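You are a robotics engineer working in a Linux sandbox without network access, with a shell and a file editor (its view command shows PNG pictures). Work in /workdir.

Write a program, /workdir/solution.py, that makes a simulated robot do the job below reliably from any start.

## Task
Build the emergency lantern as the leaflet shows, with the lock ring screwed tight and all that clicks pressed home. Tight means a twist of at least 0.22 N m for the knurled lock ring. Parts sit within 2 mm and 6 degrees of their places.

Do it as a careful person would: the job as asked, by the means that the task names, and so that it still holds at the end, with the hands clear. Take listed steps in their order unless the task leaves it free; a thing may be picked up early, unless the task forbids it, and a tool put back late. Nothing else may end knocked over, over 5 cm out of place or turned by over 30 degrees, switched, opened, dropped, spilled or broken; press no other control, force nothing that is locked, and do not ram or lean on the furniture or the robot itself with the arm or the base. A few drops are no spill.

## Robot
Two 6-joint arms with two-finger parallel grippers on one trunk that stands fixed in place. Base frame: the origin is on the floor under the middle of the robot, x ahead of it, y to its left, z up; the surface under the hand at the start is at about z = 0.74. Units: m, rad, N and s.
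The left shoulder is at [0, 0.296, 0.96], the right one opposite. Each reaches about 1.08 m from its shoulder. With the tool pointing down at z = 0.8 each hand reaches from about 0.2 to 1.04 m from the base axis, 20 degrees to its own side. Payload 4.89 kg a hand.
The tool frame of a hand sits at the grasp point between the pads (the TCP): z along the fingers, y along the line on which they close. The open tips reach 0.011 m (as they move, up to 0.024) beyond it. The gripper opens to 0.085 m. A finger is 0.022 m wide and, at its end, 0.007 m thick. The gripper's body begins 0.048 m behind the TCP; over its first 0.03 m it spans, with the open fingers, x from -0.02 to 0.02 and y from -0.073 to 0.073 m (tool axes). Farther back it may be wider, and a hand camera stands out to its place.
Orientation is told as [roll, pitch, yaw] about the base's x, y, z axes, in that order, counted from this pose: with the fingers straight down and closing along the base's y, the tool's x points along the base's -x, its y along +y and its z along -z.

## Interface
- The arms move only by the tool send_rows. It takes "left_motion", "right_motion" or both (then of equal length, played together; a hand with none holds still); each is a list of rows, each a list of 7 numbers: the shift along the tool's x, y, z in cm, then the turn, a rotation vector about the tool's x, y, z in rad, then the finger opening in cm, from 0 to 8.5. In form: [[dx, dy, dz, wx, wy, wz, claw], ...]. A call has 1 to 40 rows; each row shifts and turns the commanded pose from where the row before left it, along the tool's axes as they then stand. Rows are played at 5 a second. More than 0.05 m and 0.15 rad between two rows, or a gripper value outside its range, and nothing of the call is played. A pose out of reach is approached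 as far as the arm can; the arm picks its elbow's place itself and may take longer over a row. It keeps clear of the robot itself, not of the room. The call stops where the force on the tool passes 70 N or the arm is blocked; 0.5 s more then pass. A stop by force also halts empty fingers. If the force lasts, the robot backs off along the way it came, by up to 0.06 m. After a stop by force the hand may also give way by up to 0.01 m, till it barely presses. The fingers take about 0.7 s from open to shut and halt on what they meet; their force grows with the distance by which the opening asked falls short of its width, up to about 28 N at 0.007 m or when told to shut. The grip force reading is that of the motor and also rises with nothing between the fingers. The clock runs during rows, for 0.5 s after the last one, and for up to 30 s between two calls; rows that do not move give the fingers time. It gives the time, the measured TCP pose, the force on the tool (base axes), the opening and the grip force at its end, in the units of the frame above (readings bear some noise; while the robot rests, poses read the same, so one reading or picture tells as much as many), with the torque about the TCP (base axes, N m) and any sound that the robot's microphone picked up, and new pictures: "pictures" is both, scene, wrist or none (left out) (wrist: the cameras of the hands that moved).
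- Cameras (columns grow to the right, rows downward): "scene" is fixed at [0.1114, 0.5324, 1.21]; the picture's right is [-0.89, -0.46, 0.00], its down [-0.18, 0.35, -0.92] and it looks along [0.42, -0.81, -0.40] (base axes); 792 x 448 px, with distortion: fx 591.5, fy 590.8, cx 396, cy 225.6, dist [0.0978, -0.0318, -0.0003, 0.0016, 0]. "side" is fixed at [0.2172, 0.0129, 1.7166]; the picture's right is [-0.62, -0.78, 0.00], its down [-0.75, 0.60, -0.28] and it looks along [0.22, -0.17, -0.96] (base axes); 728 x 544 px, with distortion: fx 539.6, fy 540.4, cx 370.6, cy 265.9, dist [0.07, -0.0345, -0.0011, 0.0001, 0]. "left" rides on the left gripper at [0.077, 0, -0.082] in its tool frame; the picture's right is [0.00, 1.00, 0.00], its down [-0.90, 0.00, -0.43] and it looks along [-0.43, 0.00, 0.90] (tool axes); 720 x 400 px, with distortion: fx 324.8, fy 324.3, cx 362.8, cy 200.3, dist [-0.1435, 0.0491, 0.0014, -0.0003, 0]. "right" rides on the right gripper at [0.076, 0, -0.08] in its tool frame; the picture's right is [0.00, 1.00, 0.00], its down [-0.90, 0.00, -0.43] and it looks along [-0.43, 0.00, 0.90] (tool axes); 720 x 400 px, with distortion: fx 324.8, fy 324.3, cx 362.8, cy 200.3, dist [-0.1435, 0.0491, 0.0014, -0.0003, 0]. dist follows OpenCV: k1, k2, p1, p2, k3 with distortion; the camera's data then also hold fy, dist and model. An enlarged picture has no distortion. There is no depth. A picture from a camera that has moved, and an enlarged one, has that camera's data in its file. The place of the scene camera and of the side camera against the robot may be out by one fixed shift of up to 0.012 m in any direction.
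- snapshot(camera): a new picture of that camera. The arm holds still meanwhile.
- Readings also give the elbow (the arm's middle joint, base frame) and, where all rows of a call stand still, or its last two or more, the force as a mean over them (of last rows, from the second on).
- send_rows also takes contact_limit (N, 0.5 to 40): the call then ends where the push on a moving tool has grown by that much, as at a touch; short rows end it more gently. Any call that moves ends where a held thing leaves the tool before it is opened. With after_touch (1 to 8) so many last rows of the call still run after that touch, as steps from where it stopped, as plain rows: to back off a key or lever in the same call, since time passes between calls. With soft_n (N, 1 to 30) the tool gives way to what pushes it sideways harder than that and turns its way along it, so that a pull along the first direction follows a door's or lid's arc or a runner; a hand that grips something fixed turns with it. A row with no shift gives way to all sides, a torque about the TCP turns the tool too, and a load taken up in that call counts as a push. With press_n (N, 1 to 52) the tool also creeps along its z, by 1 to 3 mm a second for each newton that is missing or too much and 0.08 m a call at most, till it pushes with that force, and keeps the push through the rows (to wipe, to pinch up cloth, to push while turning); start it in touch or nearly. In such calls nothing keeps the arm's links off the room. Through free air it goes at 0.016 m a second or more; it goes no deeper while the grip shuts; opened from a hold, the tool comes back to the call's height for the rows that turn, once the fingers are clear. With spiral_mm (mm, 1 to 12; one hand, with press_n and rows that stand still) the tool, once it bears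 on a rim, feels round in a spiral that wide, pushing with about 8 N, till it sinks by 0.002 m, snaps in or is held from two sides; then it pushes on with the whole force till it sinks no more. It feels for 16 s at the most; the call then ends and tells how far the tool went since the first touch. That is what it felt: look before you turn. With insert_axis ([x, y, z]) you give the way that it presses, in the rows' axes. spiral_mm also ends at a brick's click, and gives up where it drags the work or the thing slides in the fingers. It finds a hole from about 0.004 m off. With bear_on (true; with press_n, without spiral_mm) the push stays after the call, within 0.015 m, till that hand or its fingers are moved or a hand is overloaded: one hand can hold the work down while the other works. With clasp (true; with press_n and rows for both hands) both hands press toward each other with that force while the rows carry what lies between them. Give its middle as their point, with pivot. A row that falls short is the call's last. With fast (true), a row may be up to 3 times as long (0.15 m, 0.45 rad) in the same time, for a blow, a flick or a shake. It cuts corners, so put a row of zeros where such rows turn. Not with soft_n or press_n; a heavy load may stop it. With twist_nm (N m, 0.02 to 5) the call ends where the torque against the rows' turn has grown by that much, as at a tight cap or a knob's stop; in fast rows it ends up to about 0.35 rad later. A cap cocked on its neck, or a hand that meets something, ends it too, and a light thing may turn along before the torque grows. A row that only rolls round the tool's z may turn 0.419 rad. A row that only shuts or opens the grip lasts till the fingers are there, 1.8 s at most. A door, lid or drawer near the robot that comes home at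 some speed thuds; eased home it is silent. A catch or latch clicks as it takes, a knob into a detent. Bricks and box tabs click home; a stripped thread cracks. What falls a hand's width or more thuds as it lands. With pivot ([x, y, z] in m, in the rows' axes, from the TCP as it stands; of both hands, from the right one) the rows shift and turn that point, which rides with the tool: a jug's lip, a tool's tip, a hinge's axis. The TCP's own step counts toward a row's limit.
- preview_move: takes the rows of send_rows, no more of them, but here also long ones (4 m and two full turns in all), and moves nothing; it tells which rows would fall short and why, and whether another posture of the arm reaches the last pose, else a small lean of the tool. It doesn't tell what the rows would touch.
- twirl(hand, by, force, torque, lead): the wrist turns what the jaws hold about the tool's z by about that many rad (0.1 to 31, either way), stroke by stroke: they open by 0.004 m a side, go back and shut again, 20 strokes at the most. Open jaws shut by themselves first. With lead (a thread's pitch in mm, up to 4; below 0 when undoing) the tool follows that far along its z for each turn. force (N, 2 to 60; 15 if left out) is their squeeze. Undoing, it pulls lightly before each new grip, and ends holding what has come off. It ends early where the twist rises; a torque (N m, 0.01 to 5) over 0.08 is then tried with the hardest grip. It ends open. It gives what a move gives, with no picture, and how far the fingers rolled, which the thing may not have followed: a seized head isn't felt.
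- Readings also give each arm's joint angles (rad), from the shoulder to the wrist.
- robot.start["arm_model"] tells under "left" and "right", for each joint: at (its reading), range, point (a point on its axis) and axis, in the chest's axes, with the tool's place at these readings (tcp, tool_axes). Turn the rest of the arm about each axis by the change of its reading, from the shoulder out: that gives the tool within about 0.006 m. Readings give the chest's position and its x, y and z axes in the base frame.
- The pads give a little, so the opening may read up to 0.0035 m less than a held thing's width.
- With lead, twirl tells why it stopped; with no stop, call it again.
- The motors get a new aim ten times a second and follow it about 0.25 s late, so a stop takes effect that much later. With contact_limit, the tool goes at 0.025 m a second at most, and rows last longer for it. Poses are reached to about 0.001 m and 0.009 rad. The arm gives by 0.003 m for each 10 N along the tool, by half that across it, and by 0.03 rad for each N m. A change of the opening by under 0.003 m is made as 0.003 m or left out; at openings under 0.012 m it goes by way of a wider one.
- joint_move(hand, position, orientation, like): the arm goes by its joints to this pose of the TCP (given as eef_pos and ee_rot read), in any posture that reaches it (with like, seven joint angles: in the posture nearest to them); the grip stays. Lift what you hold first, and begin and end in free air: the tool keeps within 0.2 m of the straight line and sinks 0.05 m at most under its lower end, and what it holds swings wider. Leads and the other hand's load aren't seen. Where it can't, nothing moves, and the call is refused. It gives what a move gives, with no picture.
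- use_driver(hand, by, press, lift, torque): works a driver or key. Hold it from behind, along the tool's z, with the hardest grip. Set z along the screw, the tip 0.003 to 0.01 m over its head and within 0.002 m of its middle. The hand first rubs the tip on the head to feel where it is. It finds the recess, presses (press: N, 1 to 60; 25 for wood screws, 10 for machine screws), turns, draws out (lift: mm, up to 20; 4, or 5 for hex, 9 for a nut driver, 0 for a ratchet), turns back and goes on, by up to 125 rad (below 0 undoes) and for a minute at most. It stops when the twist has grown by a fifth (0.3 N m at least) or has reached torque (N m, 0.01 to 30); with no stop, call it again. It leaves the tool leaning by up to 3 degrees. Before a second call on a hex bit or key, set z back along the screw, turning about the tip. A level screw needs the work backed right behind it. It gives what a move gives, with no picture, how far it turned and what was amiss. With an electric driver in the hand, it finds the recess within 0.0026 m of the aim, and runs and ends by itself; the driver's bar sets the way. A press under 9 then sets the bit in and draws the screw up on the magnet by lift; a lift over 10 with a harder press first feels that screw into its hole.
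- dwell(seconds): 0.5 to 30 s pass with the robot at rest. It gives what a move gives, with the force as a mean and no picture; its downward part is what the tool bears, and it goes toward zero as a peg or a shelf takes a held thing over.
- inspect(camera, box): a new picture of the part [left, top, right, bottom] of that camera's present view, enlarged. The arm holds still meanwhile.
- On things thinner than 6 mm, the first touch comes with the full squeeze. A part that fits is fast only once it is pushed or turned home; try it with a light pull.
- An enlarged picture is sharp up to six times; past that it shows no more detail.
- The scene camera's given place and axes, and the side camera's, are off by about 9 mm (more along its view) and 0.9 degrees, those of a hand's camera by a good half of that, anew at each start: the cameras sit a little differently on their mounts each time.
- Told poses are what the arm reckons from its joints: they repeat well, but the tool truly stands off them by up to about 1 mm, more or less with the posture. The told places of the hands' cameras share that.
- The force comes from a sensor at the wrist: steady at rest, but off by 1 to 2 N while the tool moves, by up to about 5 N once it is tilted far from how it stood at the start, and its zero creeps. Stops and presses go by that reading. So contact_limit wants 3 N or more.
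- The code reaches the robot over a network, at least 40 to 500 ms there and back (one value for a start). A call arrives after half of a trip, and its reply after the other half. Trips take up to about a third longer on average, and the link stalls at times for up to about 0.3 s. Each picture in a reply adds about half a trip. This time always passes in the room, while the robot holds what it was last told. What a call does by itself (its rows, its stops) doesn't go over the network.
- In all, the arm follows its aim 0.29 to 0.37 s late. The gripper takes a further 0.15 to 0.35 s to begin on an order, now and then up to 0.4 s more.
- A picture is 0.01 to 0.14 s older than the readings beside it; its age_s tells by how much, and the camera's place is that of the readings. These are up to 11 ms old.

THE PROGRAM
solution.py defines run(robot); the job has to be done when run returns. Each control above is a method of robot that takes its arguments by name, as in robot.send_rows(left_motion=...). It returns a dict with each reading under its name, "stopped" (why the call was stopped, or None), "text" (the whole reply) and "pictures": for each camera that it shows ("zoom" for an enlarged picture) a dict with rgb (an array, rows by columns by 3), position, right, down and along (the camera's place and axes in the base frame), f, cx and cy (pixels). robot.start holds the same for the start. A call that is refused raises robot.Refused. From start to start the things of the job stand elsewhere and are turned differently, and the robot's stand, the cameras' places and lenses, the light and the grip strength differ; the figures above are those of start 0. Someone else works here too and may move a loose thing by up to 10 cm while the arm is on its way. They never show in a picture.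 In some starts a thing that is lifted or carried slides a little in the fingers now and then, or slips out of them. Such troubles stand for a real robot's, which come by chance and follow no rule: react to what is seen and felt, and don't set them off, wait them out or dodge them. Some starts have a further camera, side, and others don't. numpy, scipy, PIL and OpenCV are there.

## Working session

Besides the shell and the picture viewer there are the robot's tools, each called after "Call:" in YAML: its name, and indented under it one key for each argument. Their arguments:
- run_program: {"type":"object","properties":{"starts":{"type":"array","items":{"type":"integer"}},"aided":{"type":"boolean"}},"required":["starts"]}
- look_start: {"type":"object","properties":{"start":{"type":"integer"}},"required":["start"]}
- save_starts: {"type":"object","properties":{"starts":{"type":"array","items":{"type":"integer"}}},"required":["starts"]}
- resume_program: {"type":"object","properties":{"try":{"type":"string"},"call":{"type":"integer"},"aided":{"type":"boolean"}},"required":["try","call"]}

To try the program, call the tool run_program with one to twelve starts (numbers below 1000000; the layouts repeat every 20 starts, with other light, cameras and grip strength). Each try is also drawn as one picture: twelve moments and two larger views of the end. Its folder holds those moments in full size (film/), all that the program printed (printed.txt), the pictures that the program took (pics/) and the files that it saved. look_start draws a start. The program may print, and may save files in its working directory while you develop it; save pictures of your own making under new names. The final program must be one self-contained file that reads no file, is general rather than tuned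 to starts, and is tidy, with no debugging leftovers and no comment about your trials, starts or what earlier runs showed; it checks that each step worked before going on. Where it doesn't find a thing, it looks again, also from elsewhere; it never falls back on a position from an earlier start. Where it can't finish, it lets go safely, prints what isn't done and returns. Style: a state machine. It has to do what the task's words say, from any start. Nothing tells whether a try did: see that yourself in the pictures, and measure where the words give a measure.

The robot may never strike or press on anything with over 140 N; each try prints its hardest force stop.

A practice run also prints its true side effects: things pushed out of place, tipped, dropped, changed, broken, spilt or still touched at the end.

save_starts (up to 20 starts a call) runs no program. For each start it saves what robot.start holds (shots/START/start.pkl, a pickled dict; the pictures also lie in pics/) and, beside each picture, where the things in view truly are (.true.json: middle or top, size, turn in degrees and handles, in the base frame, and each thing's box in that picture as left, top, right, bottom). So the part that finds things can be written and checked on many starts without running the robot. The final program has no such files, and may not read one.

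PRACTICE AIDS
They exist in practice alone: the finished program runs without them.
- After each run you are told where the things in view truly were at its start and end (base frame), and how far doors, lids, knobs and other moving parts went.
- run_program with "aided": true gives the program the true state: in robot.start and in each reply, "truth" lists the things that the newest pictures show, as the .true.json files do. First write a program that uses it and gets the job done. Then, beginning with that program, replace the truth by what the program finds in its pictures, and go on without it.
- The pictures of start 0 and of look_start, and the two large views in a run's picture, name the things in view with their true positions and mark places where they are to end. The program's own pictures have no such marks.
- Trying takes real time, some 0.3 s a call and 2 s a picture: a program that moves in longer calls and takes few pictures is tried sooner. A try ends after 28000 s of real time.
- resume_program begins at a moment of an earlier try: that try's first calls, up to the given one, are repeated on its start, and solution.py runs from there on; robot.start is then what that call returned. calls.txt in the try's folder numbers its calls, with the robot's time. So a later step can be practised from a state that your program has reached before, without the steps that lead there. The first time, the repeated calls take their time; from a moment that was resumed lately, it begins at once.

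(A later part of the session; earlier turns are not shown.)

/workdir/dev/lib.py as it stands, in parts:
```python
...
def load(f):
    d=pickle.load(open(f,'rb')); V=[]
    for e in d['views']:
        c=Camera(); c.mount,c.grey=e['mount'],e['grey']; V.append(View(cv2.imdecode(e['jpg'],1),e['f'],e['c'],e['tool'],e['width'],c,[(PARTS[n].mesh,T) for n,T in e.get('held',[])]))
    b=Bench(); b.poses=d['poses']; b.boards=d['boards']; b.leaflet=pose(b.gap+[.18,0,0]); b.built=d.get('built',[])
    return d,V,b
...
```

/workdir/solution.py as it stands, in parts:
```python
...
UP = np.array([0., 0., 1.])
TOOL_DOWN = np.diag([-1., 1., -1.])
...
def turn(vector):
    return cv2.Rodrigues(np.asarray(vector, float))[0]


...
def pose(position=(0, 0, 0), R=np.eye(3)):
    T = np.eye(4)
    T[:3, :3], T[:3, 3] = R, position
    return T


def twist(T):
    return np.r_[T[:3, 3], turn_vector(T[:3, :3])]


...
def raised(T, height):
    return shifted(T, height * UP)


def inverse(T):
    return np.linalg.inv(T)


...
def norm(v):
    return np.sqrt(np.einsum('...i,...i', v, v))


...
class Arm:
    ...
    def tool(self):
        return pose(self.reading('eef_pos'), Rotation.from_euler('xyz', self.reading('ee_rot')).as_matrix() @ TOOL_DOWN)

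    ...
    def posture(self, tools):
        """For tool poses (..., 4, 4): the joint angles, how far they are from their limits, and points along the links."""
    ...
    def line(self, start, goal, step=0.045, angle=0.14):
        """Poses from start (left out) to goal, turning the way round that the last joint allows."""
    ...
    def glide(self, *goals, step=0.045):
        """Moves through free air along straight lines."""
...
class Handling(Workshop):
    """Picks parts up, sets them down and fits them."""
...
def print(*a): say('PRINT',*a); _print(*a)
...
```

```bash
cd /workdir; cat src/g_machine.py; cat dev/lib.py; cat /tmp/b1.py; cat /tmp/t66.py; cat /tmp/r325.py
```

```text
# ---------------------------------------------------------------- the job

class Job:
    """The state machine. Each state is a method that returns the next state."""
    PATIENCE = 9  # how often a state may be entered for the sake of one part
    ATTEMPTS = 2  # how often a part in the hand is brought to its place before it is put back and taken anew
    TIME_ALLOWED = 5400  # seconds until the job is given up

    def __init__(self, robot):
        self.shop = Handling(robot)
        self.bench = self.shop.bench
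        self.part, self.plan, self.way, self.attempts = None, None, None, 0
        self.visits, self.trouble = Counter(), None

    def run(self, state):
        while state:
            self.visits[state.__name__, self.part] += 1
            if self.visits[state.__name__, self.part] > self.PATIENCE or self.shop.link.reply['clock'] > self.TIME_ALLOWED:
                state = self.finish
            try:
                state = state()
            except SETBACKS as trouble:
                print(f'{state.__name__}: {trouble}')
                self.trouble, state = trouble, self.recover

    def calibrate(self):
        for arm in (self.shop.left, self.shop.right):
            self.shop.calibrate(arm)
        return self.survey

    def survey(self):
        self.shop.find_boards()
        self.shop.survey()
        return self.choose

    @property
    def due(self):
        return next((part for name, part in PARTS.items() if name not in self.bench.built), None)

    def choose(self):
        self.part = self.due
        if self.part is None:
            return self.finish
        return self.locate if self.part.name in self.bench.poses else self.find

    def find(self):
        if any(self.shop.find(self.part, yaw) for yaw in (0, 0.45, -0.45)):
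            return self.locate
        print(f'The {self.part.name} is nowhere to be seen.')
        return self.finish

    def locate(self):
        plan = self.planned()
        self.shop.locate(plan.arm if plan else self.shop.nearest(self.bench.poses[self.part.name][:3, 3]), self.part)
        if self.part.host and self.part is self.due and self.bench.seated(self.part, self.bench.poses[self.part.name]):
            self.bench.built.append(self.part.name)
            return self.fasten
        return self.pick

    def planned(self):
        planner = Planner(self.bench, self.shop.arms, self.part)
        return planner.plan() if self.part is self.due else planner.aside(self.due)

    def pick(self):
        plan = self.planned()
        if not plan:
            return self.make_room
        note('plan', plan)
        self.plan, self.attempts, self.shop.link.latched = plan, 0, False
        self.way = inverse(self.bench.seat(self.part)) @ plan.place if plan.purpose == 'fit' else None
        self.shop.pick(self.part, plan)
        return self.deliver

    def make_room(self):
        """No grip gets at the part that is due, so a neighbour that is in the way is to be set aside."""
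        bench, arms, self.part = self.bench, self.shop.arms, self.due
        here = bench.poses[self.part.name]
        distances = {name: apart(T, here)[0] for name, T in bench.poses.items() if name not in bench.built}
        for name in [name for name in sorted(distances, key=distances.get) if 0 < distances[name] < 0.18]:
            if Planner(bench, arms, PARTS[name]).aside(self.part) and Planner(bench, arms, self.part, name).plan():
                self.part = PARTS[name]
                return self.locate
        raise Trouble(f'no grip takes the {self.part.name} to its seat')

    def deliver(self):
        self.attempts += 1
        if self.attempts > self.ATTEMPTS:
            self.plan.call_off()
        return self.insert if self.plan.purpose == 'fit' and self.part.host else self.set_down

    def set_down(self):
        self.shop.set_down(self.plan)
        return {'fit': self.found_base, 'regrip': self.locate, 'shift': self.find, 'clear': self.cleared}[self.plan.purpose]

    def cleared(self):
        self.shop.locate(self.plan.arm, self.part)
        return self.choose

    def found_base(self):
        """The chassis stands where the lantern is to be built."""
        self.shop.locate(self.plan.arm, self.part)
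        T = self.bench.poses[self.part.name]
        lean, yaw = lean_and_yaw(T[:3, :3])
        if norm(lean) > 0.05 or apart(T, self.plan.place)[0] > 0.02:
            raise Trouble('the chassis does not stand in its place')
        self.bench.poses[self.part.name] = pose([*T[:2, 3], TABLE], turn(yaw * UP))
        self.bench.built.append(self.part.name)
        return self.choose

    def insert(self):
        self.shop.insert(self.plan, self.way)
        self.bench.built.append(self.part.name)
        return self.fasten

    def fasten(self):
        if self.part.press:
            self.shop.press(self.part)
        elif self.part.name == 'ring':
            self.shop.screw(self.part)
        return self.verify

    def verify(self):
        self.shop.verify(self.plan.arm, self.part)
        return self.choose

    def recover(self):
        """Gets the hands out of the way, and decides what to look for or to do again."""
        shop, bench, part = self.shop, self.bench, self.part
        if part is None:
            return self.calibrate
        missing = self.trouble.part if isinstance(self.trouble, Missing) else None
        if shop.holder and isinstance(self.trouble, Blocked):
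            bench.snags.append(self.plan.place @ self.plan.grip)
            self.attempts = self.ATTEMPTS
        for arm in shop.arms:
            if arm.part and (arm.slipped or arm.part is missing):
                shop.unload(arm)
            if not arm.part and not arm.opening:
                arm.set_opening(arm.width + 5 * MM)
            if not Terrain(bench).passable(arm, arm.tool[None], 10, 0)[0]:
                shop.withdraw(arm)
        return self.find_lantern if missing not in (None, part) or part.name in bench.built else self.resume

    def find_lantern(self):
        self.shop.find_lantern()
        return self.resume

    def resume(self):
        if self.shop.holder:
            return self.deliver
        if self.part.name not in self.bench.built:
            return self.find
        return self.fasten if self.visits['fasten', self.part] < 2 else self.examine

    def examine(self):
        """A part that has failed its checks twice is taken out again, unless a closer look shows it in its seat."""
        part = self.part
        self.bench.built.remove(part.name)
        self.shop.locate(self.plan.arm, part)
        if not self.bench.seated(part, self.bench.poses[part.name]):
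            return self.pick
        print(f'The {part.name} looks seated, but has not passed its checks.')
        self.bench.built.append(part.name)
        return self.choose

    def put_back(self):
        if self.shop.holder:
            self.plan.call_off()
            self.shop.set_down(self.plan)

    def finish(self):
        """Lets go of whatever is still held, clears the hands away, and tells what is left undone."""
        for step in (self.put_back, self.shop.let_go, self.shop.stand_back):
            try:
                step()
            except SETBACKS as trouble:
                print(f'finish: {trouble}')
        undone = [name for name, part in PARTS.items() if name not in self.bench.built or part is self.part]
        print('Not fitted: ' + ', '.join(undone) if undone else 'The lantern is built.')


def run(robot):
    job = Job(robot)
    job.run(job.calibrate)
"""dev helper: loads the src modules and survey logs"""
import glob,pickle,sys,os,time
os.environ.setdefault('OMP_NUM_THREADS','1'); os.environ.setdefault('OPENBLAS_NUM_THREADS','1')
for f in sorted(glob.glob('/workdir/src/*.py')): exec(compile(open(f).read(),f,'exec'))
cv2.setNumThreads(1)
np.set_printoptions(suppress=True,linewidth=200,precision=2)
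def survey(s):
    L,tr=pickle.load(open(glob.glob(f'/workdir/runs/00[678]_start{s}/log.pkl')[0],'rb'))
    cams={h:Camera() for h in('left','right')}
    return [View(e['rgb'],e['f'],e['c'],e['tool'],e['width'],cams[e['h']]) for e in L],cams,tr
def draw(view,things,blockers=(),img=None,gamma=0.8):
    img=(255*(view.rgb[:,:,::-1]/255.)**gamma).astype(np.uint8).copy() if img is None else img
    for m,T in things:
        e=Edges(view,m,T,[b for b in blockers if b[0] is not m],most=1200)
        for (u,v),o in zip(view.project(apply(T,e.points)),e.outline): cv2.circle(img,(int(u*16),int(v*16)),10,(0,0,255) if o else (255,255,0),-1,cv2.LINE_AA,4)
    return img
def montage(ims,out,cols=2,sc=1,names=None):
    ims=[cv2.resize(i[::-1,::-1],None,fx=sc,fy=sc,interpolation=cv2.INTER_AREA) for i in ims]
    for i,n in zip(ims,names or []): cv2.putText(i,str(n),(3,14),0,0.45,(0,255,255),1)
    H=max(i.shape[0] for i in ims);W=max(i.shape[1] for i in ims); M=np.zeros((-(-len(ims)//cols)*H,cols*W,3),np.uint8)
    for k,i in enumerate(ims): M[k//cols*H:k//cols*H+i.shape[0],k%cols*W:k%cols*W+i.shape[1]]=i
    cv2.imwrite(out,M)
def tw(T): return np.r_[T[:3,3],turn_vector(T[:3,:3])]*1000
def calibrated(s):
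    V,cams,tr=survey(s); cache=f'/tmp/cal{s}.pkl'
    if os.path.exists(cache):
        for h,(m,g) in pickle.load(open(cache,'rb')).items(): cams[h].mount,cams[h].grey=m,g
        return renew(V),cams,tr
    for h,k in(('left',0),('right',4)):
        cams[h].balance(V[k+3].rgb)
        q=cams[h].calibrate(V[k:k+3])
        if q<.7: print('poor calibration',s,h,q)
    pickle.dump({h:(c.mount,c.grey) for h,c in cams.items()},open(cache,'wb'))
    return renew(V),cams,tr
def truth_of(tr,n): return [v for k,v in tr.items() if n in k.split() or ' ' in n and n in k][0]
def crops(V,part,T,others=(),n=3,px=260,extra=None):
    out=[]; c=apply(T,part.mesh.middle)
    for v in V:
        uv=v.project(c)
        if v.inside(uv,10) and len(out)<n and not v.hidden(apply(inverse(v.pose),c)[None],v.faces(v.hand))[0]:
            r=part.mesh.radius*v.scale(c)*1.25; k=px/(2*r)
            w=View(cv2.warpAffine(v.rgb,np.array([[k,0,px/2-k*uv[0]],[0,k,px/2-k*uv[1]]]),(px,px),flags=cv2.INTER_CUBIC),v.f*k,(v.centre-uv)*k+px/2,v.tool,.085,v.camera)
            w.hand=v.hand; out.append(draw(w,[(part.mesh,T)],[*v.hand,*others],gamma=.7))
    return out+[np.zeros((px,px,3),np.uint8)]*(n-len(out))
def truth_pose(tr,n):
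    t=truth_of(tr,n); T=pose(t['centre'])@spin(np.radians(t['yaw']))@pose(-PARTS[n].mesh.middle)
    if n=='deck': T[2,3]=t['foot_top_z'][1]-.0272
    return T
def detail(S,T):
    m=S.part.mesh; vs=S.showing(T); return np.round([*edge_support(m,T,vs,S.blockers),tone_support(m,T,vs,S.blockers)],2)

def renew(V):
    for v in V: v.pose=v.tool@v.camera.mount; v.from_room=inverse(v.pose); v.maps={}
    return V

def state(f):
    """loads a pickled Job offline; the arms stand at their aimed poses"""
    class L: pass
    link=L(); link.reply={}; link.clicks=0
    class U(pickle.Unpickler):
        def persistent_load(self,p): return PARTS[p[1]] if p[0]=='part' else link if p[0]=='link' else None
    def rev(o,memo):
        if id(o) in memo: return memo[id(o)]
        if type(o) is dict and '__cls' in o:
            n=memo[id(o)]=object.__new__(globals()[o['__cls']]); n.__dict__.update({k:rev(v,memo) for k,v in o.items() if k!='__cls'}); return n
        if type(o) in(list,tuple): n=memo[id(o)]=type(o)(rev(v,memo) for v in o); return n
        return o
    job=rev(U(open(f,'rb')).load()[0],{})
    job.bench.snags=getattr(job.bench,'snags',[]); job.bench.leaflet=getattr(job.bench,'leaflet',pose(job.bench.gap+[.18,0,0]))
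    for a in job.shop.arms: place(a,a.aimed)
    return job
def place(a,T):
    a.aimed=T; a.link.reply.update({f'{a.name}_eef_pos':T[:3,3],f'{a.name}_ee_rot':Rotation.from_matrix(T[:3,:3]@TOOL_DOWN).as_euler('xyz'),f'{a.name}_width':a.opening})
def note(*a): pass

def load(f):
    d=pickle.load(open(f,'rb')); V=[]
    for e in d['views']:
        c=Camera(); c.mount,c.grey=e['mount'],e['grey']; V.append(View(cv2.imdecode(e['jpg'],1),e['f'],e['c'],e['tool'],e['width'],c,[(PARTS[n].mesh,T) for n,T in e.get('held',[])]))
    b=Bench(); b.poses=d['poses']; b.boards=d['boards']; b.leaflet=pose(b.gap+[.18,0,0]); b.built=d.get('built',[])
    return d,V,b
def agrees(part,T,t,lim=14):
    tilt=np.degrees(np.arccos(np.clip(T[2,2],-1,1))); yaw=np.degrees(np.arctan2(T[1,0],T[0,0]))
    per={1:360,2:180}.get(part.ways)
    return abs(tilt-t['tilt'])<lim and (per is None or abs(T[2,0])>.8 or abs((yaw-t['yaw']+per/2)%per-per/2)<lim)
exec(open('/workdir/dev/lib.py').read())
np.set_printoptions(precision=3)
j=state('runs/032_start323/s0740_recover.pkl'); R,L=j.shop.arms; b=j.bench
print('bases',R.base,L.base); print('right at',R.aimed[:3,3],'links\n',R.posture(R.aimed)[2],R.posture(R.aimed)[0])
print('left stuck',L.aimed[:3,3],L.aimed[:3,2],'\n',L.posture(L.aimed)[2],L.posture(L.aimed)[0])
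g=j.plan.place@j.plan.grip; print('left goal',g[:3,3],g[:3,2],g[:3,0],'\n',L.posture(g)[2],L.posture(g)[0])
exec(open('/workdir/dev/lib.py').read())
class L: pass
link=L(); link.robot=L(); link.robot.start=link.reply=pickle.load(open('/workdir/shots/0/start.pkl','rb'))
arms=[Arm(link,n) for n in('left','right')]
for s in map(int,sys.argv[1:]):
    b=Bench(); b.boards=pickle.load(open(f'/tmp/boards{s}.pkl','rb')); b.poses=pickle.load(open(f'/tmp/found{s}.pkl','rb')); row=[]; t0=time.time()
    b.leaflet=leaflet_in(calibrated(s)[0][8:],b.gap)
    for n,p in PARTS.items():
        goal=b.seat(p); pl=Planner(b,arms,p).plan()
        if not pl: row.append(n+':NONE')
        elif pl.purpose!='fit' or pl.cost>4.5 or n=='card' and s<103:
            T=b.poses[n]@pl.grip
            row.append(f"{n[:4]}:{pl.arm.name[0]}{dict(fit='',regrip='*',shift='#')[pl.purpose]}{pl.cost:.1f} t{np.degrees(np.arccos(-T[2,2].clip(-1,1))):.0f}/{np.degrees(np.arccos(-(pl.place@pl.grip)[2,2].clip(-1,1))):.0f};")
        b.poses[n]=goal; b.built.append(n)
    print(s,f'{(b.leaflet[0,3]-b.gap[0])*1000:.0f}/{np.degrees(b.leaflet[1,0]):.0f}',*row,f'{time.time()-t0:.0f}s',flush=True)
exec(open('/workdir/dev/lib.py').read())
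import json
class L: pass
def setup():
    link=L(); link.robot=L(); link.robot.start=pickle.load(open('/workdir/shots/0/start.pkl','rb')); link.reply=dict(link.robot.start)
    return link,[Arm(link,n) for n in('right','left')]
def cam(f):
    j=json.load(open(f)); return pose(j['position'],np.column_stack([j['right'],j['down'],j['along']]))
def tool_of(f,mount): 
    T=cam(f)@inverse(mount); U,_,V=np.linalg.svd(T[:3,:3]); T[:3,:3]=U@V; return T
def set_tool(link,arm,T,w):
    link.reply[arm.name+'_eef_pos']=T[:3,3]; link.reply[arm.name+'_ee_rot']=Rotation.from_matrix(T[:3,:3]@TOOL_DOWN).as_euler('xyz'); link.reply[arm.name+'_width']=w; arm.aimed=arm.tool
def why(ter,arm,tools,m,reserve=0):
    ang,spare,links=arm.posture(tools); pts=np.vstack([gripper_mesh(round(o/MM)).cloud(8*MM) for o in {arm.width,arm.opening}]+[arm.load])
    oh=norm(np.minimum(links-arm.rest[:3,3]*[1,-1,1],[np.inf,np.inf,0])).min(-1)
    room=np.minimum((ter.room(links,40)-arm.THICKNESS).min(-1),ter.room(links[...,:3,:],70).min(-1)-.06)
    hand=np.array([ter.room(apply(T,pts),m).min()-m*MM for T in tools])
    return np.c_[spare-.04,room*1000,(links[...,1].min(-1)-ter.wall-.062)*1000,(oh-.14)*1000,hand*1000]
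if __name__=='__main__':
    link,(R,Lf)=setup(); mount=Camera().mount
    b=Bench(); b.boards=[pose([.505,-.357,TABLE]),pose([.505,.077,TABLE])]; b.leaflet=pose(b.gap+[.19,0,0])
    b.poses['chassis']=pose([.434,-.129,TABLE]); b.built=['chassis']
    for n in list(PARTS)[1:10]: b.poses[n]=b.seat(PARTS[n]); b.built.append(n)
    b.poses['handle']=pose([.625,-.357,.746],turn([0,0,-np.pi/2])); b.poses['ring']=pose([.466,-.384,.746]); b.poses['knob']=pose([.397,-.357,.746]); b.poses['fuse']=PARTS['fuse'].placed(np.array([.527,-.478,.742]),lying('left',0))
    T0=tool_of('runs/031_start325/pics/499_zoom.json',mount); T=tool_of('runs/031_start325/pics/503_zoom.json',mount)
    print(T.round(3)); dome=PARTS['dome']; Rd=turn([0.14,0,0]); D=pose([.597,-.479,.772],Rd)@pose(-dome.mesh.middle)
    set_tool(link,R,T,.042); R.opening=0; R.part=dome; R.grip=inverse(D)@T0
    ter=Terrain(b); print(R.posture(T)[0], R.limits.T)
    print(why(ter,R,np.array([raised(T,h) for h in np.arange(0,.3,.03)]),4))
    for k in range(0,24,3):
        g=raised(b.seat(dome)@dome.symmetries[k]@R.grip,.1)
        try: r=len(ter.route(R,g))
        except Trouble as e: r=e
        print(k,ter.passable(R,g[None],12),r)
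```

```bash
cd /workdir; grep -n -i -h "out of reach\|would meet\|short" runs/032_start323/printed.txt | cut -c1-330 | head -20; echo ---; for d in runs/03[12]_start*; do echo $d $(grep -c -i "out of reach" $d/printed.txt) $(grep -c -i "out of reach" $d/calls.txt); done; head -c 1500 runs/032_start323/calls.txt; cat dev/build.sh; ls dev
```

```text
---
runs/031_start320 0 0
runs/031_start321 0 0
runs/031_start322 0 0
runs/031_start323 0 0
runs/031_start324 0 0
runs/031_start325 0 0
runs/031_start326 0 0
runs/031_start327 0 0
runs/031_start328 0 0
runs/031_start329 0 0
runs/032_start323 0 0
runs/032_start325 0 0
runs/032_start330 0 0
runs/032_start331 0 0
runs/032_start332 0 0
runs/032_start333 0 0
runs/032_start334 0 0
runs/032_start335 0 0
runs/032_start336 0 0
runs/032_start337 0 0
1 2.9 s send_rows
2 3.0 s inspect
3 3.1 s inspect
4 3.2 s inspect
5 3.3 s inspect
6 7.0 s send_rows
7 7.1 s inspect
8 7.2 s inspect
9 7.3 s inspect
10 7.5 s inspect
11 8.9 s inspect
12 9.1 s inspect
13 12.3 s send_rows
14 14.6 s send_rows
15 14.7 s inspect
16 14.8 s inspect
17 18.5 s send_rows
18 18.6 s inspect
19 18.7 s inspect
20 21.5 s send_rows
21 21.6 s inspect
22 21.7 s inspect
23 25.5 s send_rows
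24 25.6 s inspect
25 25.7 s inspect
26 28.7 s send_rows
27 32.2 s send_rows
28 32.3 s inspect
29 32.4 s inspect
30 36.2 s send_rows
31 36.3 s inspect
32 36.4 s inspect
33 69.1 s send_rows
34 69.2 s inspect
35 72.6 s send_rows
36 72.7 s inspect
37 78.8 s send_rows
38 78.9 s inspect
39 83.8 s send_rows
40 83.8 s inspect
41 89.4 s send_rows
42 91.9 s send_rows
43 92.0 s inspect
44 92.1 s inspect
45 94.9 s send_rows
46 95.0 s inspect
47 95.1 s inspect
48 98.1 s send_rows
49 98.2 s inspect
50 98.3 s inspect
51 105.2 s send_rows
52 105.3 s inspect
53 111.5 s send_rows
54 111.5 s inspect
55 115.9 s send_rows
56 116.0 s inspect
57 121.7 s send_rows
58 126.3 s send_rows
59 126.3 s inspect
60 130.7 s send_rows
61 130.8 s inspect
62 135.2 s send_rows
63 135.2 s inspect
64 140.5 s send_rows
65 140.6 s inspect
66 142.0 s send_rows
67 144.5 s send_rows
68 146.0 s send_rows
69 146.1 s inspect
70 148.6 s send_rows
71 149.8 s send_rows
72 151.3 s send_rows
73 153.2 s send_rows
74 157.9 s send_rows
75 160.4 s send_rows
76 160.5 s inspect
77 160.6 s inspect
78 163.4 s send_rows
79 163.4 s inspec#!/bin/bash
# build.sh final | build.sh [STOP=state,part] [RESUME=path] [EXP=file] [KEEP=0] [VERBOSE=1]
cd /workdir
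if [ "$1" = final ]; then cat src/*.py | grep -v '^\s*note(' > solution.py; python3 -m py_compile solution.py; exit; fi
STOP=; STATE=; RESUME=; EXP=; KEEP=1; VERBOSE=0; CAP=2700
for a in "$@"; do eval "$a"; done
[ -n "$RESUME" ] && RESUME=$(realpath $RESUME)
{ echo "import os; os.environ.setdefault('OMP_NUM_THREADS','1'); os.environ.setdefault('OPENBLAS_NUM_THREADS','1')"; cat src/*.py; echo; echo "STOP=tuple('$STOP'.split(',')); RESUME='$RESUME'; STATE='$STATE'; KEEP=$KEEP; VERBOSE=$VERBOSE; CAP=$CAP"
echo "STATES='calibrate survey find locate pick make_room cleared set_down found_base insert fasten verify recover find_lantern examine finish'.split()"; cat dev/hooks.py; [ -n "$EXP" ] && cat $EXP; } > solution.py
python3 -m py_compile solution.py
base.py
brief.py
build.sh
e1.py
e2.py
e3.py
exp_chaos.py
exp_drops.py
geo.py
hooks.py
lib.py
models.py
mont.py
names.py
shapefit.py
show.py
sub.py
summ.py
sv.py
tagm.py
truecrop.py
```

```bash
cd /workdir; python3 /tmp/b1.py; cat dev/hooks.py 2>/dev/null | head -120
```

```text
bases [ 0.06 -0.42  0.96] [0.06 0.42 0.96]
right at [ 0.31 -0.42  1.13] links
 [[-0.177 -0.287  1.287]
 [-0.008 -0.377  1.329]
 [ 0.145 -0.492  1.372]
 [ 0.19  -0.423  1.372]
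 [ 0.215 -0.36   1.372]
 [ 0.268 -0.394  1.372]
 [ 0.31  -0.42   1.384]
 [ 0.31  -0.42   1.312]] [-0.567 -0.694  2.046  1.351  1.57  -0.568]
left stuck [ 0.348 -0.232  0.941] [ 0.783 -0.037 -0.62 ] 
 [[ 0.162  0.191  1.303]
 [ 0.2    0.047  1.175]
 [ 0.266 -0.087  1.046]
 [ 0.189 -0.116  1.046]
 [ 0.123 -0.129  1.041]
 [ 0.142 -0.181  1.069]
 [ 0.149 -0.222  1.099]
 [ 0.205 -0.225  1.054]] [1.212 0.631 1.655 2.748 2.375 1.234]
left goal [ 0.369 -0.231  0.856] [ 0.866  0.021 -0.5  ] [-0.5   -0.012 -0.866] 
 [[ 0.185  0.123  1.237]
 [ 0.213  0.005  1.083]
 [ 0.269 -0.103  0.928]
 [ 0.192 -0.132  0.928]
 [ 0.125 -0.145  0.922]
 [ 0.144 -0.196  0.953]
 [ 0.149 -0.237  0.983]
 [ 0.211 -0.235  0.947]] [1.218 0.86  1.62  2.989 2.532 0.973]


# ======== dev hooks
import pickle as _pk, os as _os, time as _time, io as _io
np.set_printoptions(suppress=True,linewidth=200,precision=1)
_D=dict(calls=0,n=0,job=None,truth={},t0=_time.time())
_log=open('log.txt','a',buffering=1); _print=print
def say(*a): _print(f"[{_D['calls']}]",*a,file=_log)
def print(*a): say('PRINT',*a); _print(*a)
def _f(v,n=1): return '['+' '.join('0' if abs(x)<.5*10**-n else f'{x:.{n}f}' for x in v)+']'
def _tw(T): return _f(np.r_[T[:3,3]*1000,np.degrees(turn_vector(T[:3,:3]))])
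def _truth(name,T):
    t=[v for k,v in _D['truth'].items() if name in k.split()]
    if not t or T is None: return ''
    t=t[0]; return f"terr {_f((apply(T,PARTS[name].mesh.middle)-t['centre'])*1000,0)} tilt {np.degrees(np.arccos(min(1,T[2,2]))):.0f}/{t['tilt']} yaw {np.degrees(np.arctan2(T[1,0],T[0,0])):.0f}/{t['yaw']}"
def note(kind,*a):
    if kind=='plan':
        p=a[0]; tilt=lambda T:np.degrees(np.arccos(np.clip(-(T@p.grip)[2,2],-1,1)))
        say(f"plan {p.arm.name} {p.purpose} cost {p.cost:.1f} w {p.width*1000:.0f} gap {p.gap*1000:.0f}/{p.room*1000:.0f} tilt {tilt(p.origin):.0f}/{tilt(p.place):.0f} grip {(p.grip[:3,3]*1000).round(1)}")
    elif not a or isinstance(a[0],str) and len(a)<3: say(kind,*a)
    elif isinstance(a[0],str):
        name,score,T,views=a[:4]; s=''
        if len(a)>4 and T is not None:
            F=a[5] if len(a)>5 else pose(apply(a[4],PARTS[name].mesh.middle)); s=f'moved {_tw(inverse(F)@T@inverse(a[4])@F)}'
        say(kind,name,f'{score:.2f}',s,_truth(name,T))
        if views and KEEP and (T is not None or kind=='find'):
            things=_D['job'].bench.things(name)
            _pk.dump(dict(truth=dict(_D['truth']),built=list(_D['job'].bench.built),name=name,T=T,before=a[4] if len(a)>4 else None,poses=dict(_D['job'].bench.poses),boards=_D['job'].bench.boards,
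                views=[dict(jpg=cv2.imencode('.jpg',v.rgb,[1,97])[1],f=v.f,c=v.centre,tool=v.tool,width=v.width,mount=v.camera.mount,grey=v.camera.grey,held=[(_D['job'].part.name,h[1]) for h in v.hand[1:]]) for v in views]),open(f"v{_D['calls']:04d}_{kind}_{name}.pkl",'wb'))
    else:
        T,arm=a[:2]; r=arm.link.reply; d=arm.tool
        say(kind,'off',_f((d-T)[:3,3]*1000),_f(np.degrees(turn_vector(d[:3,:3]@T[:3,:3].T))),'F',_f(arm.reading('wrist_force'),0),f'w {arm.width*1000:.1f}',('TOUCH' if 'as was asked' in (r['stopped'] or '') else (r['stopped'] or '')[:120]),*a[2:])
_view=View.__init__
def _vi(self,rgb,f,centre,tool,width,camera,held=()): _view(self,rgb,f,centre,tool,width,camera,held); self.width=width
View.__init__=_vi
_call=Link.call
def _c(self,control,**k):
    if _D['calls']>1400 or _time.time()-_D['t0']>CAP: raise SystemExit('dev cap')
    _D['calls']+=1; r=_call(self,control,**k)
    for t in r.get('truth',[]) if control=='inspect' else []: _D['truth'][t['name']]=t
    for l in r['text'].split('\n'):
        if any(w in l.lower() for w in('sound','click','thud','heard','slid','fell','short','crack','leant','stopped')) and 'as was asked' not in l: say('   >>',l[:200])
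    if VERBOSE: open('replies.txt','a').write(f"#{_D['calls']} {control} { {a:b for a,b in k.items() if 'motion' not in a} }\n{r['text']}\n")
    return r
Link.call=_c
class _P(_pk.Pickler):
    def persistent_id(self,o):
        if isinstance(o,Part): return ('part',o.name)
        if isinstance(o,Trouble): return ('none',)
        if isinstance(o,Link): return ('link',)
        if isinstance(o,View): return ('none',)
        if isinstance(o,np.ndarray) and o.size>100000: return ('shape',o.shape)
    def reducer_override(self,o):
        if type(o).__name__ in globals() and type(o) is globals()[type(o).__name__] and type(o).__name__ in('Job','Handling','Workshop','Bench','Arm','Camera','Plan','Imprint'):
            return dict,(),None,None,iter([('__cls',type(o).__name__),*o.__dict__.items()])
        return NotImplemented
def _revive(o,memo):
    if id(o) in memo: return memo[id(o)]
    if type(o) is dict and '__cls' in o:
        n=memo[id(o)]=object.__new__(globals()[o['__cls']]); n.__dict__.update({k:_revive(v,memo) for k,v in o.items() if k!='__cls'}); return n
    if type(o) is Counter: return o
    if type(o) in(list,tuple): n=memo[id(o)]=type(o)(_revive(v,memo) for v in o); return n
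    return o
def _wrap(name):
    f=getattr(Job,name)
    def g(self):
        _D['job']=self; say('==',name,self.part.name if self.part else '',f"clock {self.shop.link.reply['clock']:.0f} real {_time.time()-_D['t0']:.0f} cpu {_time.process_time():.0f} rss {__import__('resource').getrusage(0).ru_maxrss//1024}",
            )
        with open(f"s{_D['calls']:04d}_{name}.pkl",'wb') as o: _P(o).dump((self,name,_D['calls']))
        if (name,self.part and self.part.name)==STOP: return None
        return f(self)
    g.__name__=name; setattr(Job,name,g)
for _n in STATES:
    if hasattr(Job,_n): _wrap(_n)
_run=run
def run(robot):
    _D['t0']=_time.time()
    for t in robot.start.get('truth',[]): _D['truth'][t['name']]=t
    if not RESUME: return _run(robot)
    link=Link(robot)
    class U(_pk.Unpickler):
        def persistent_load(self,p): return PARTS[p[1]] if p[0]=='part' else link if p[0]=='link' else None if p[0]=='none' else np.zeros(p[1],np.uint8)
    job,name,_D['calls']=U(open(RESUME,'rb')).load(); job=_revive(job,{}); _D['job']=job
    for a in job.shop.arms:
        if abs(a.limits[5,1])<3: a.limits=a.limits+[-.15,.15]; a.limits[2,0],a.limits[4]=.15,(.3,np.pi-.3)
    job.shop.link.latched=False
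    if not hasattr(job,'visits'):
        job.visits,job.trouble=Counter(),None
        for a in job.shop.arms: a.span=0
    if 'experiment' in globals(): return experiment(job)
    job.run(getattr(job,STATE or name))
```

```bash
cd /workdir; grep -h ">>" runs/032_start323/log.txt | grep -v heard | cut -c1-260 | head -12; echo; grep -h ">>" runs/032_start33*/log.txt runs/032_start325/log.txt | grep -v heard | cut -c1-260 | head -20
cat > /tmp/probe.py <<'E'

def note(*a): pass
def run(robot):
    import pickle,time
    shop=Handling(robot); rng=np.random.default_rng(1); out=[]
    for arm in (shop.left,shop.right):
        arm.glide(raised(arm.tool,max(0,1.1-arm.tool[2,3])),arm.rest)
    t0=time.time()
    for arm in shop.arms:
        n=0
        while n<350 and time.time()-t0<700:
            tilt=rng.uniform(0.3,1.1); az=rng.uniform(-np.pi,np.pi)
            p=[rng.uniform(0.25,0.55),rng.uniform(-0.55,0.25),rng.uniform(0.76,1.05)]
            T=pose(p,turn(tilt*np.array([np.cos(az),np.sin(az),0]))@turn(rng.uniform(-np.pi,np.pi)*UP)@TOOL_DOWN)
            ang,spare,links=arm.posture(T)
            if spare<0.06 or abs(T[2,1])>0.45 or links[:,2].min()<0.82: continue
            if links[2:,0].min()>0.22: continue
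            if norm(np.minimum(links-arm.rest[:3,3]*[1,-1,1],[np.inf,np.inf,0])).min()<0.14: continue
            if links[:,1].min()<-0.55: continue
            over=raised(T,0.08)
            poses=arm.line(arm.tool,over,0.09,0.2); poses+=arm.line(over,T,0.04)
            if len(poses)>40: continue
            rows=[twist(inverse(a)@b) for a,b in zip([arm.tool]+poses,poses)]
            rows=[[*(100*float(v) for v in r[:3]),*map(float,r[3:]),8.5] for r in rows]
            try: r=robot.preview_move(**{arm.name+'_motion':rows}); text=r['text'] if isinstance(r,dict) else str(r)
            except robot.Refused as e: text='REFUSED '+str(e)
            if n<3: print(list(r.keys()) if isinstance(r,dict) else r)
            out.append((arm.name,np.array(poses),text)); n+=1
    pickle.dump((out,robot.start['arm_model']),open('probe.pkl','wb'))
    print(len(out),time.time()-t0)
E
cat src/*.py /tmp/probe.py > solution.py
```

```text
[71]    >> stopped in row 3 (left hand): the held thing left the tool; the commanded pose is now the measured one
[330]    >> stopped in row 5 (left hand): the held thing left the tool; the commanded pose is now the measured one
[619]    >> stopped in row 20 (right hand): the torque grew by the amount asked; the commanded pose is now the measured one
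[626]    >> stopped in row 2 (right hand): the torque grew by the amount asked; the commanded pose is now the measured one
[653]    >> stopped in row 12 (right hand): the held thing left the tool; the commanded pose is now the measured one
[723]    >> left hand out of reach, approached as far as the arm can: row 23 (row 23: the arm would meet the other arm; short by 0.014 m and 0.105 rad)
[726]    >> left hand out of reach, approached as far as the arm can: row 1 (row 1: the arm would meet the other arm; short by 0.008 m and 0.035 rad)
[727]    >> left hand out of reach, approached as far as the arm can: row 1 (row 1: the arm would meet the other arm; short by 0.007 m and 0.035 rad)
[728]    >> left hand out of reach, approached as far as the arm can: row 1 (row 1: the arm would meet the other arm; short by 0.007 m and 0.035 rad)
[729]    >> left hand out of reach, approached as far as the arm can: row 1 (row 1: the arm would meet the other arm; short by 0.007 m and 0.035 rad)
[735]    >> left hand out of reach, approached as far as the arm can: row 1 (row 1: the arm would meet the robot's body; short by 0.0 m and 0.0 rad)
[738]    >> left hand out of reach, approached as far as the arm can: row 1, 2 (row 1: the arm would meet the robot's body; short by 0.0 m and 0.0 rad)

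[195]    >> stopped in row 1 (right hand): the held thing left the tool; the commanded pose is now the measured one
[499]    >> stopped in row 3 (right hand): the torque grew by the amount asked; the commanded pose is now the measured one
[135]    >> stopped in row 5 (left hand): the held thing left the tool; the commanded pose is now the measured one
[623]    >> stopped in row 3 (right hand): the torque grew by the amount asked; the commanded pose is now the measured one
[490]    >> stopped in row 3 (right hand): the torque grew by the amount asked; the commanded pose is now the measured one
[327]    >> stopped in row 8 (right hand): the held thing left the tool; the commanded pose is now the measured one
[680]    >> right hand out of reach, approached as far as the arm can: row 11 (row 11: the arm would meet the robot's body; short by 0.005 m and 0.105 rad)
[106]    >> stopped in row 6 (left hand): the held thing left the tool; the commanded pose is now the measured one
[145]    >> stopped in row 4 (left hand): the held thing left the tool; the commanded pose is now the measured one
[339]    >> stopped in row 9 (left hand): the held thing left the tool; the commanded pose is now the measured one
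[606]    >> stopped in row 20 (right hand): the torque grew by the amount asked; the commanded pose is now the measured one
[611]    >> stopped in row 2 (right hand): the torque grew by the amount asked; the commanded pose is now the measured one
[498]    >> stopped in row 3 (right hand): the torque grew by the amount asked; the commanded pose is now the measured one
[491]    >> stopped in row 20 (right hand): the torque grew by the amount asked; the commanded pose is now the measured one
[496]    >> stopped in row 2 (right hand): the torque grew by the amount asked; the commanded pose is now the measured one
[491]    >> stopped in row 20 (right hand): the torque grew by the amount asked; the commanded pose is now the measured one
[496]    >> stopped in row 2 (right hand): the torque grew by the amount asked; the commanded pose is now the measured one
```

Call:
run_program:
  starts: [323]
  aided: true

```text
start 323: the program ran to its end; ended at 62 s after 702 calls; force stops 0; side effects: none; picture: runs/033_start323/film.png
truly, at the start (base frame, m): lantern chassis middle [0.546, -0.246, 0.755], turned -95.0 degrees; blue battery block middle [0.445, -0.02, 0.764], turned -96.0 degrees; red driver card middle [0.492, -0.068, 0.767], turned -90.0 degrees; rocker switch panel middle [0.434, 0.078, 0.762], turned 108.0 degrees; charging jack panel middle [0.547, -0.057, 0.762], turned 170.0 degrees; finned diode block middle [0.363, -0.38, 0.757], turned -90.0 degrees; lamp reflector middle [0.47, -0.377, 0.755], turned -90.0 degrees; white diffuser dome middle [0.483, -0.447, 0.773], turned -176.0 degrees; lantern relay middle [0.367, -0.142, 0.757], turned -70.0 degrees; slotted lantern shell middle [0.617, -0.08, 0.775], turned -83.0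 degrees; lantern deck middle [0.56, -0.457, 0.762], turned -90.0 degrees; knurled lock ring middle [0.516, -0.595, 0.75], turned 169.0 degrees; orange dimmer knob middle [0.44, -0.52, 0.753], turned 85.0 degrees; yellow lantern fuse middle [0.427, -0.449, 0.75], turned -158.0 degrees; lantern handle middle [0.625, -0.457, 0.794], turned -90.0 degrees; lantern body parts board middle [0.505, -0.023, 0.75], turned -90.0 degrees
truly, at the end (base frame, m): lantern chassis middle [0.546, -0.246, 0.755], turned -95.0 degrees; blue battery block middle [0.445, -0.02, 0.764], turned -96.0 degrees; red driver card middle [0.492, -0.068, 0.767], turned -90.0 degrees; rocker switch panel middle [0.434, 0.078, 0.762], turned 108.0 degrees; charging jack panel middle [0.547, -0.057, 0.762], turned 170.0 degrees; finned diode block middle [0.363, -0.38, 0.757], turned -90.0 degrees; lamp reflector middle [0.47, -0.377, 0.755], turned -90.0 degrees; white diffuser dome middle [0.483, -0.447, 0.773], turned -176.0 degrees; lantern relay middle [0.367, -0.142, 0.757], turned -70.0 degrees; slotted lantern shell middle [0.617, -0.08, 0.775], turned -83.0 degrees; lantern deck middle [0.56, -0.457, 0.762], turned -90.0 degrees; knurled lock ring middle [0.516, -0.595, 0.75], turned 169.0 degrees; orange dimmer knob middle [0.44, -0.52, 0.753], turned 85.0 degrees; yellow lantern fuse middle [0.427, -0.449, 0.75], turned -158.0 degrees; lantern handle middle [0.625, -0.457, 0.794], turned -90.0 degrees; lantern lamp parts board middle [0.505, -0.457, 0.75], turned -90.0 degrees
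['stopped', 'text', 'every row is in reach', 'truth', 'pictures']
['stopped', 'text', 'every row is in reach', 'truth', 'pictures']
['stopped', 'text', 'every row is in reach', 'truth', 'pictures']
['stopped', 'text', 'every row is in reach', 'truth', 'pictures']
['stopped', 'text', 'every row is in reach', 'truth', 'pictures']
['stopped', 'text', 'every row is in reach', 'truth', 'pictures']
700 122.43731594085693
```

```bash
cd /workdir; cat > /tmp/p1.py <<'E'
exec(open('/workdir/dev/lib.py').read())
import re
np.set_printoptions(precision=3)
out,model=pickle.load(open('runs/033_start323/probe.pkl','rb'))
c=Counter()
for n,P,t in out:
    c[n,re.sub(r'[-\d.]+','#',t)[:200]]+=1
for k,v in c.most_common(14): print(v,k)
print([t for n,P,t in out if 'meet' in t][:4])
E
python3 /tmp/p1.py | cut -c1-1500
```

```text
304 ('right', 'every row is in reach')
278 ('left', 'every row is in reach')
11 ('left', 'left hand would fall short: row #, #, #, # (row #: the arm would meet the other arm; short by # m and # rad; no clear posture reaches the last pose from here; it does with the tool turned by [#, #, #]')
8 ('left', 'left hand would fall short: row #, #, # (row #: the arm would meet the other arm; short by # m and # rad; no clear posture reaches the last pose from here; it does with the tool turned by [#, #, #] ra')
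7 ('right', "right hand would fall short: row # (row #: the arm would meet the robot's body; short by # m and # rad; no clear posture reaches the last pose from here; it does with the tool turned by [#, #, #] rad ")
7 ('left', 'left hand would fall short: row #, # (row #: the arm would meet the other arm; short by # m and # rad; no clear posture reaches the last pose from here; it does with the tool turned by [#, #, #] rad a')
7 ('left', 'left hand would fall short: row #, #, #, # (row #: the arm would meet the other arm; short by # m and # rad; no clear posture reaches the last pose from here)')
6 ('right', 'right hand would fall short: row #, # (row #: the arm would meet the other arm; short by # m and # rad; no clear posture reaches the last pose from here; it does with the tool turned by [#, #, #] rad ')
6 ('left', "left hand would fall short: row # (row #: the arm would meet the robot's body; short by # m and # rad; no clear posture reaches the last pose from here; it does with the tool turned by [#, #, #] rad a")
5 ('left', 'left hand would fall short: row #, #, #, #, #, # (row #: the arm would meet the other arm; short by # m and # rad; no clear posture reaches the last pose from here)')
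4 ('right', 'right hand would fall short: row # (row #: the arm would meet the other arm; short by # m and # rad; no clear posture reaches the last pose from here; it does with the tool turned by [#, #, #] rad abo')
4 ('right', "right hand would fall short: row #, #, # (row #: the arm would meet the robot's body; short by # m and # rad; no clear posture reaches the last pose from here; it does with the tool turned by [#, #, #")
4 ('left', 'left hand would fall short: row #, #, #, #, # (row #: the arm would meet the other arm; short by # m and # rad; no clear posture reaches the last pose from here; it does with the tool turned by [#, #,')
4 ('left', 'left hand would fall short: row # (row #: the arm would meet the other arm; short by # m and # rad; no clear posture reaches the last pose from here; it does with the tool turned by [#, #, #] rad abou')
['right hand would fall short: row 22, 23 (row 22: the arm would meet the other arm; short by 0.026 m and 0.0 rad; no clear posture reaches the last pose from here; it does with the tool turned by [0.087, 0.227, -0.105] rad about the base axes)', "right hand would fall short: row 11, 12, 13, 14, 15 (row 11: the arm would meet the robot's body; short by 0.008 m and 0.14 rad; no clear posture reaches the last pose from here; it does with the tool turned by [-0.227, 0.052, -0.105] rad about the base axes)", "right hand would fall short: row 19 (row 19: the arm would meet the robot's body; short by 0.004 m and 0.0 rad; no clear posture reaches the last pose from here; it does with the tool turned by [0.192, -0.105, 0.14] rad about the base axes)", "right hand would fall short: row 10, 11, 12, 13, 14, 15, 16, 17, 18, 19, 20 (row 10: the arm would meet the robot's body; short by 0.004 m and 0.105 rad; no clear posture reaches the last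 pose from here; it does with the tool turned by [-0.14, 0.192, -0.105] rad about the base axes)"]
```

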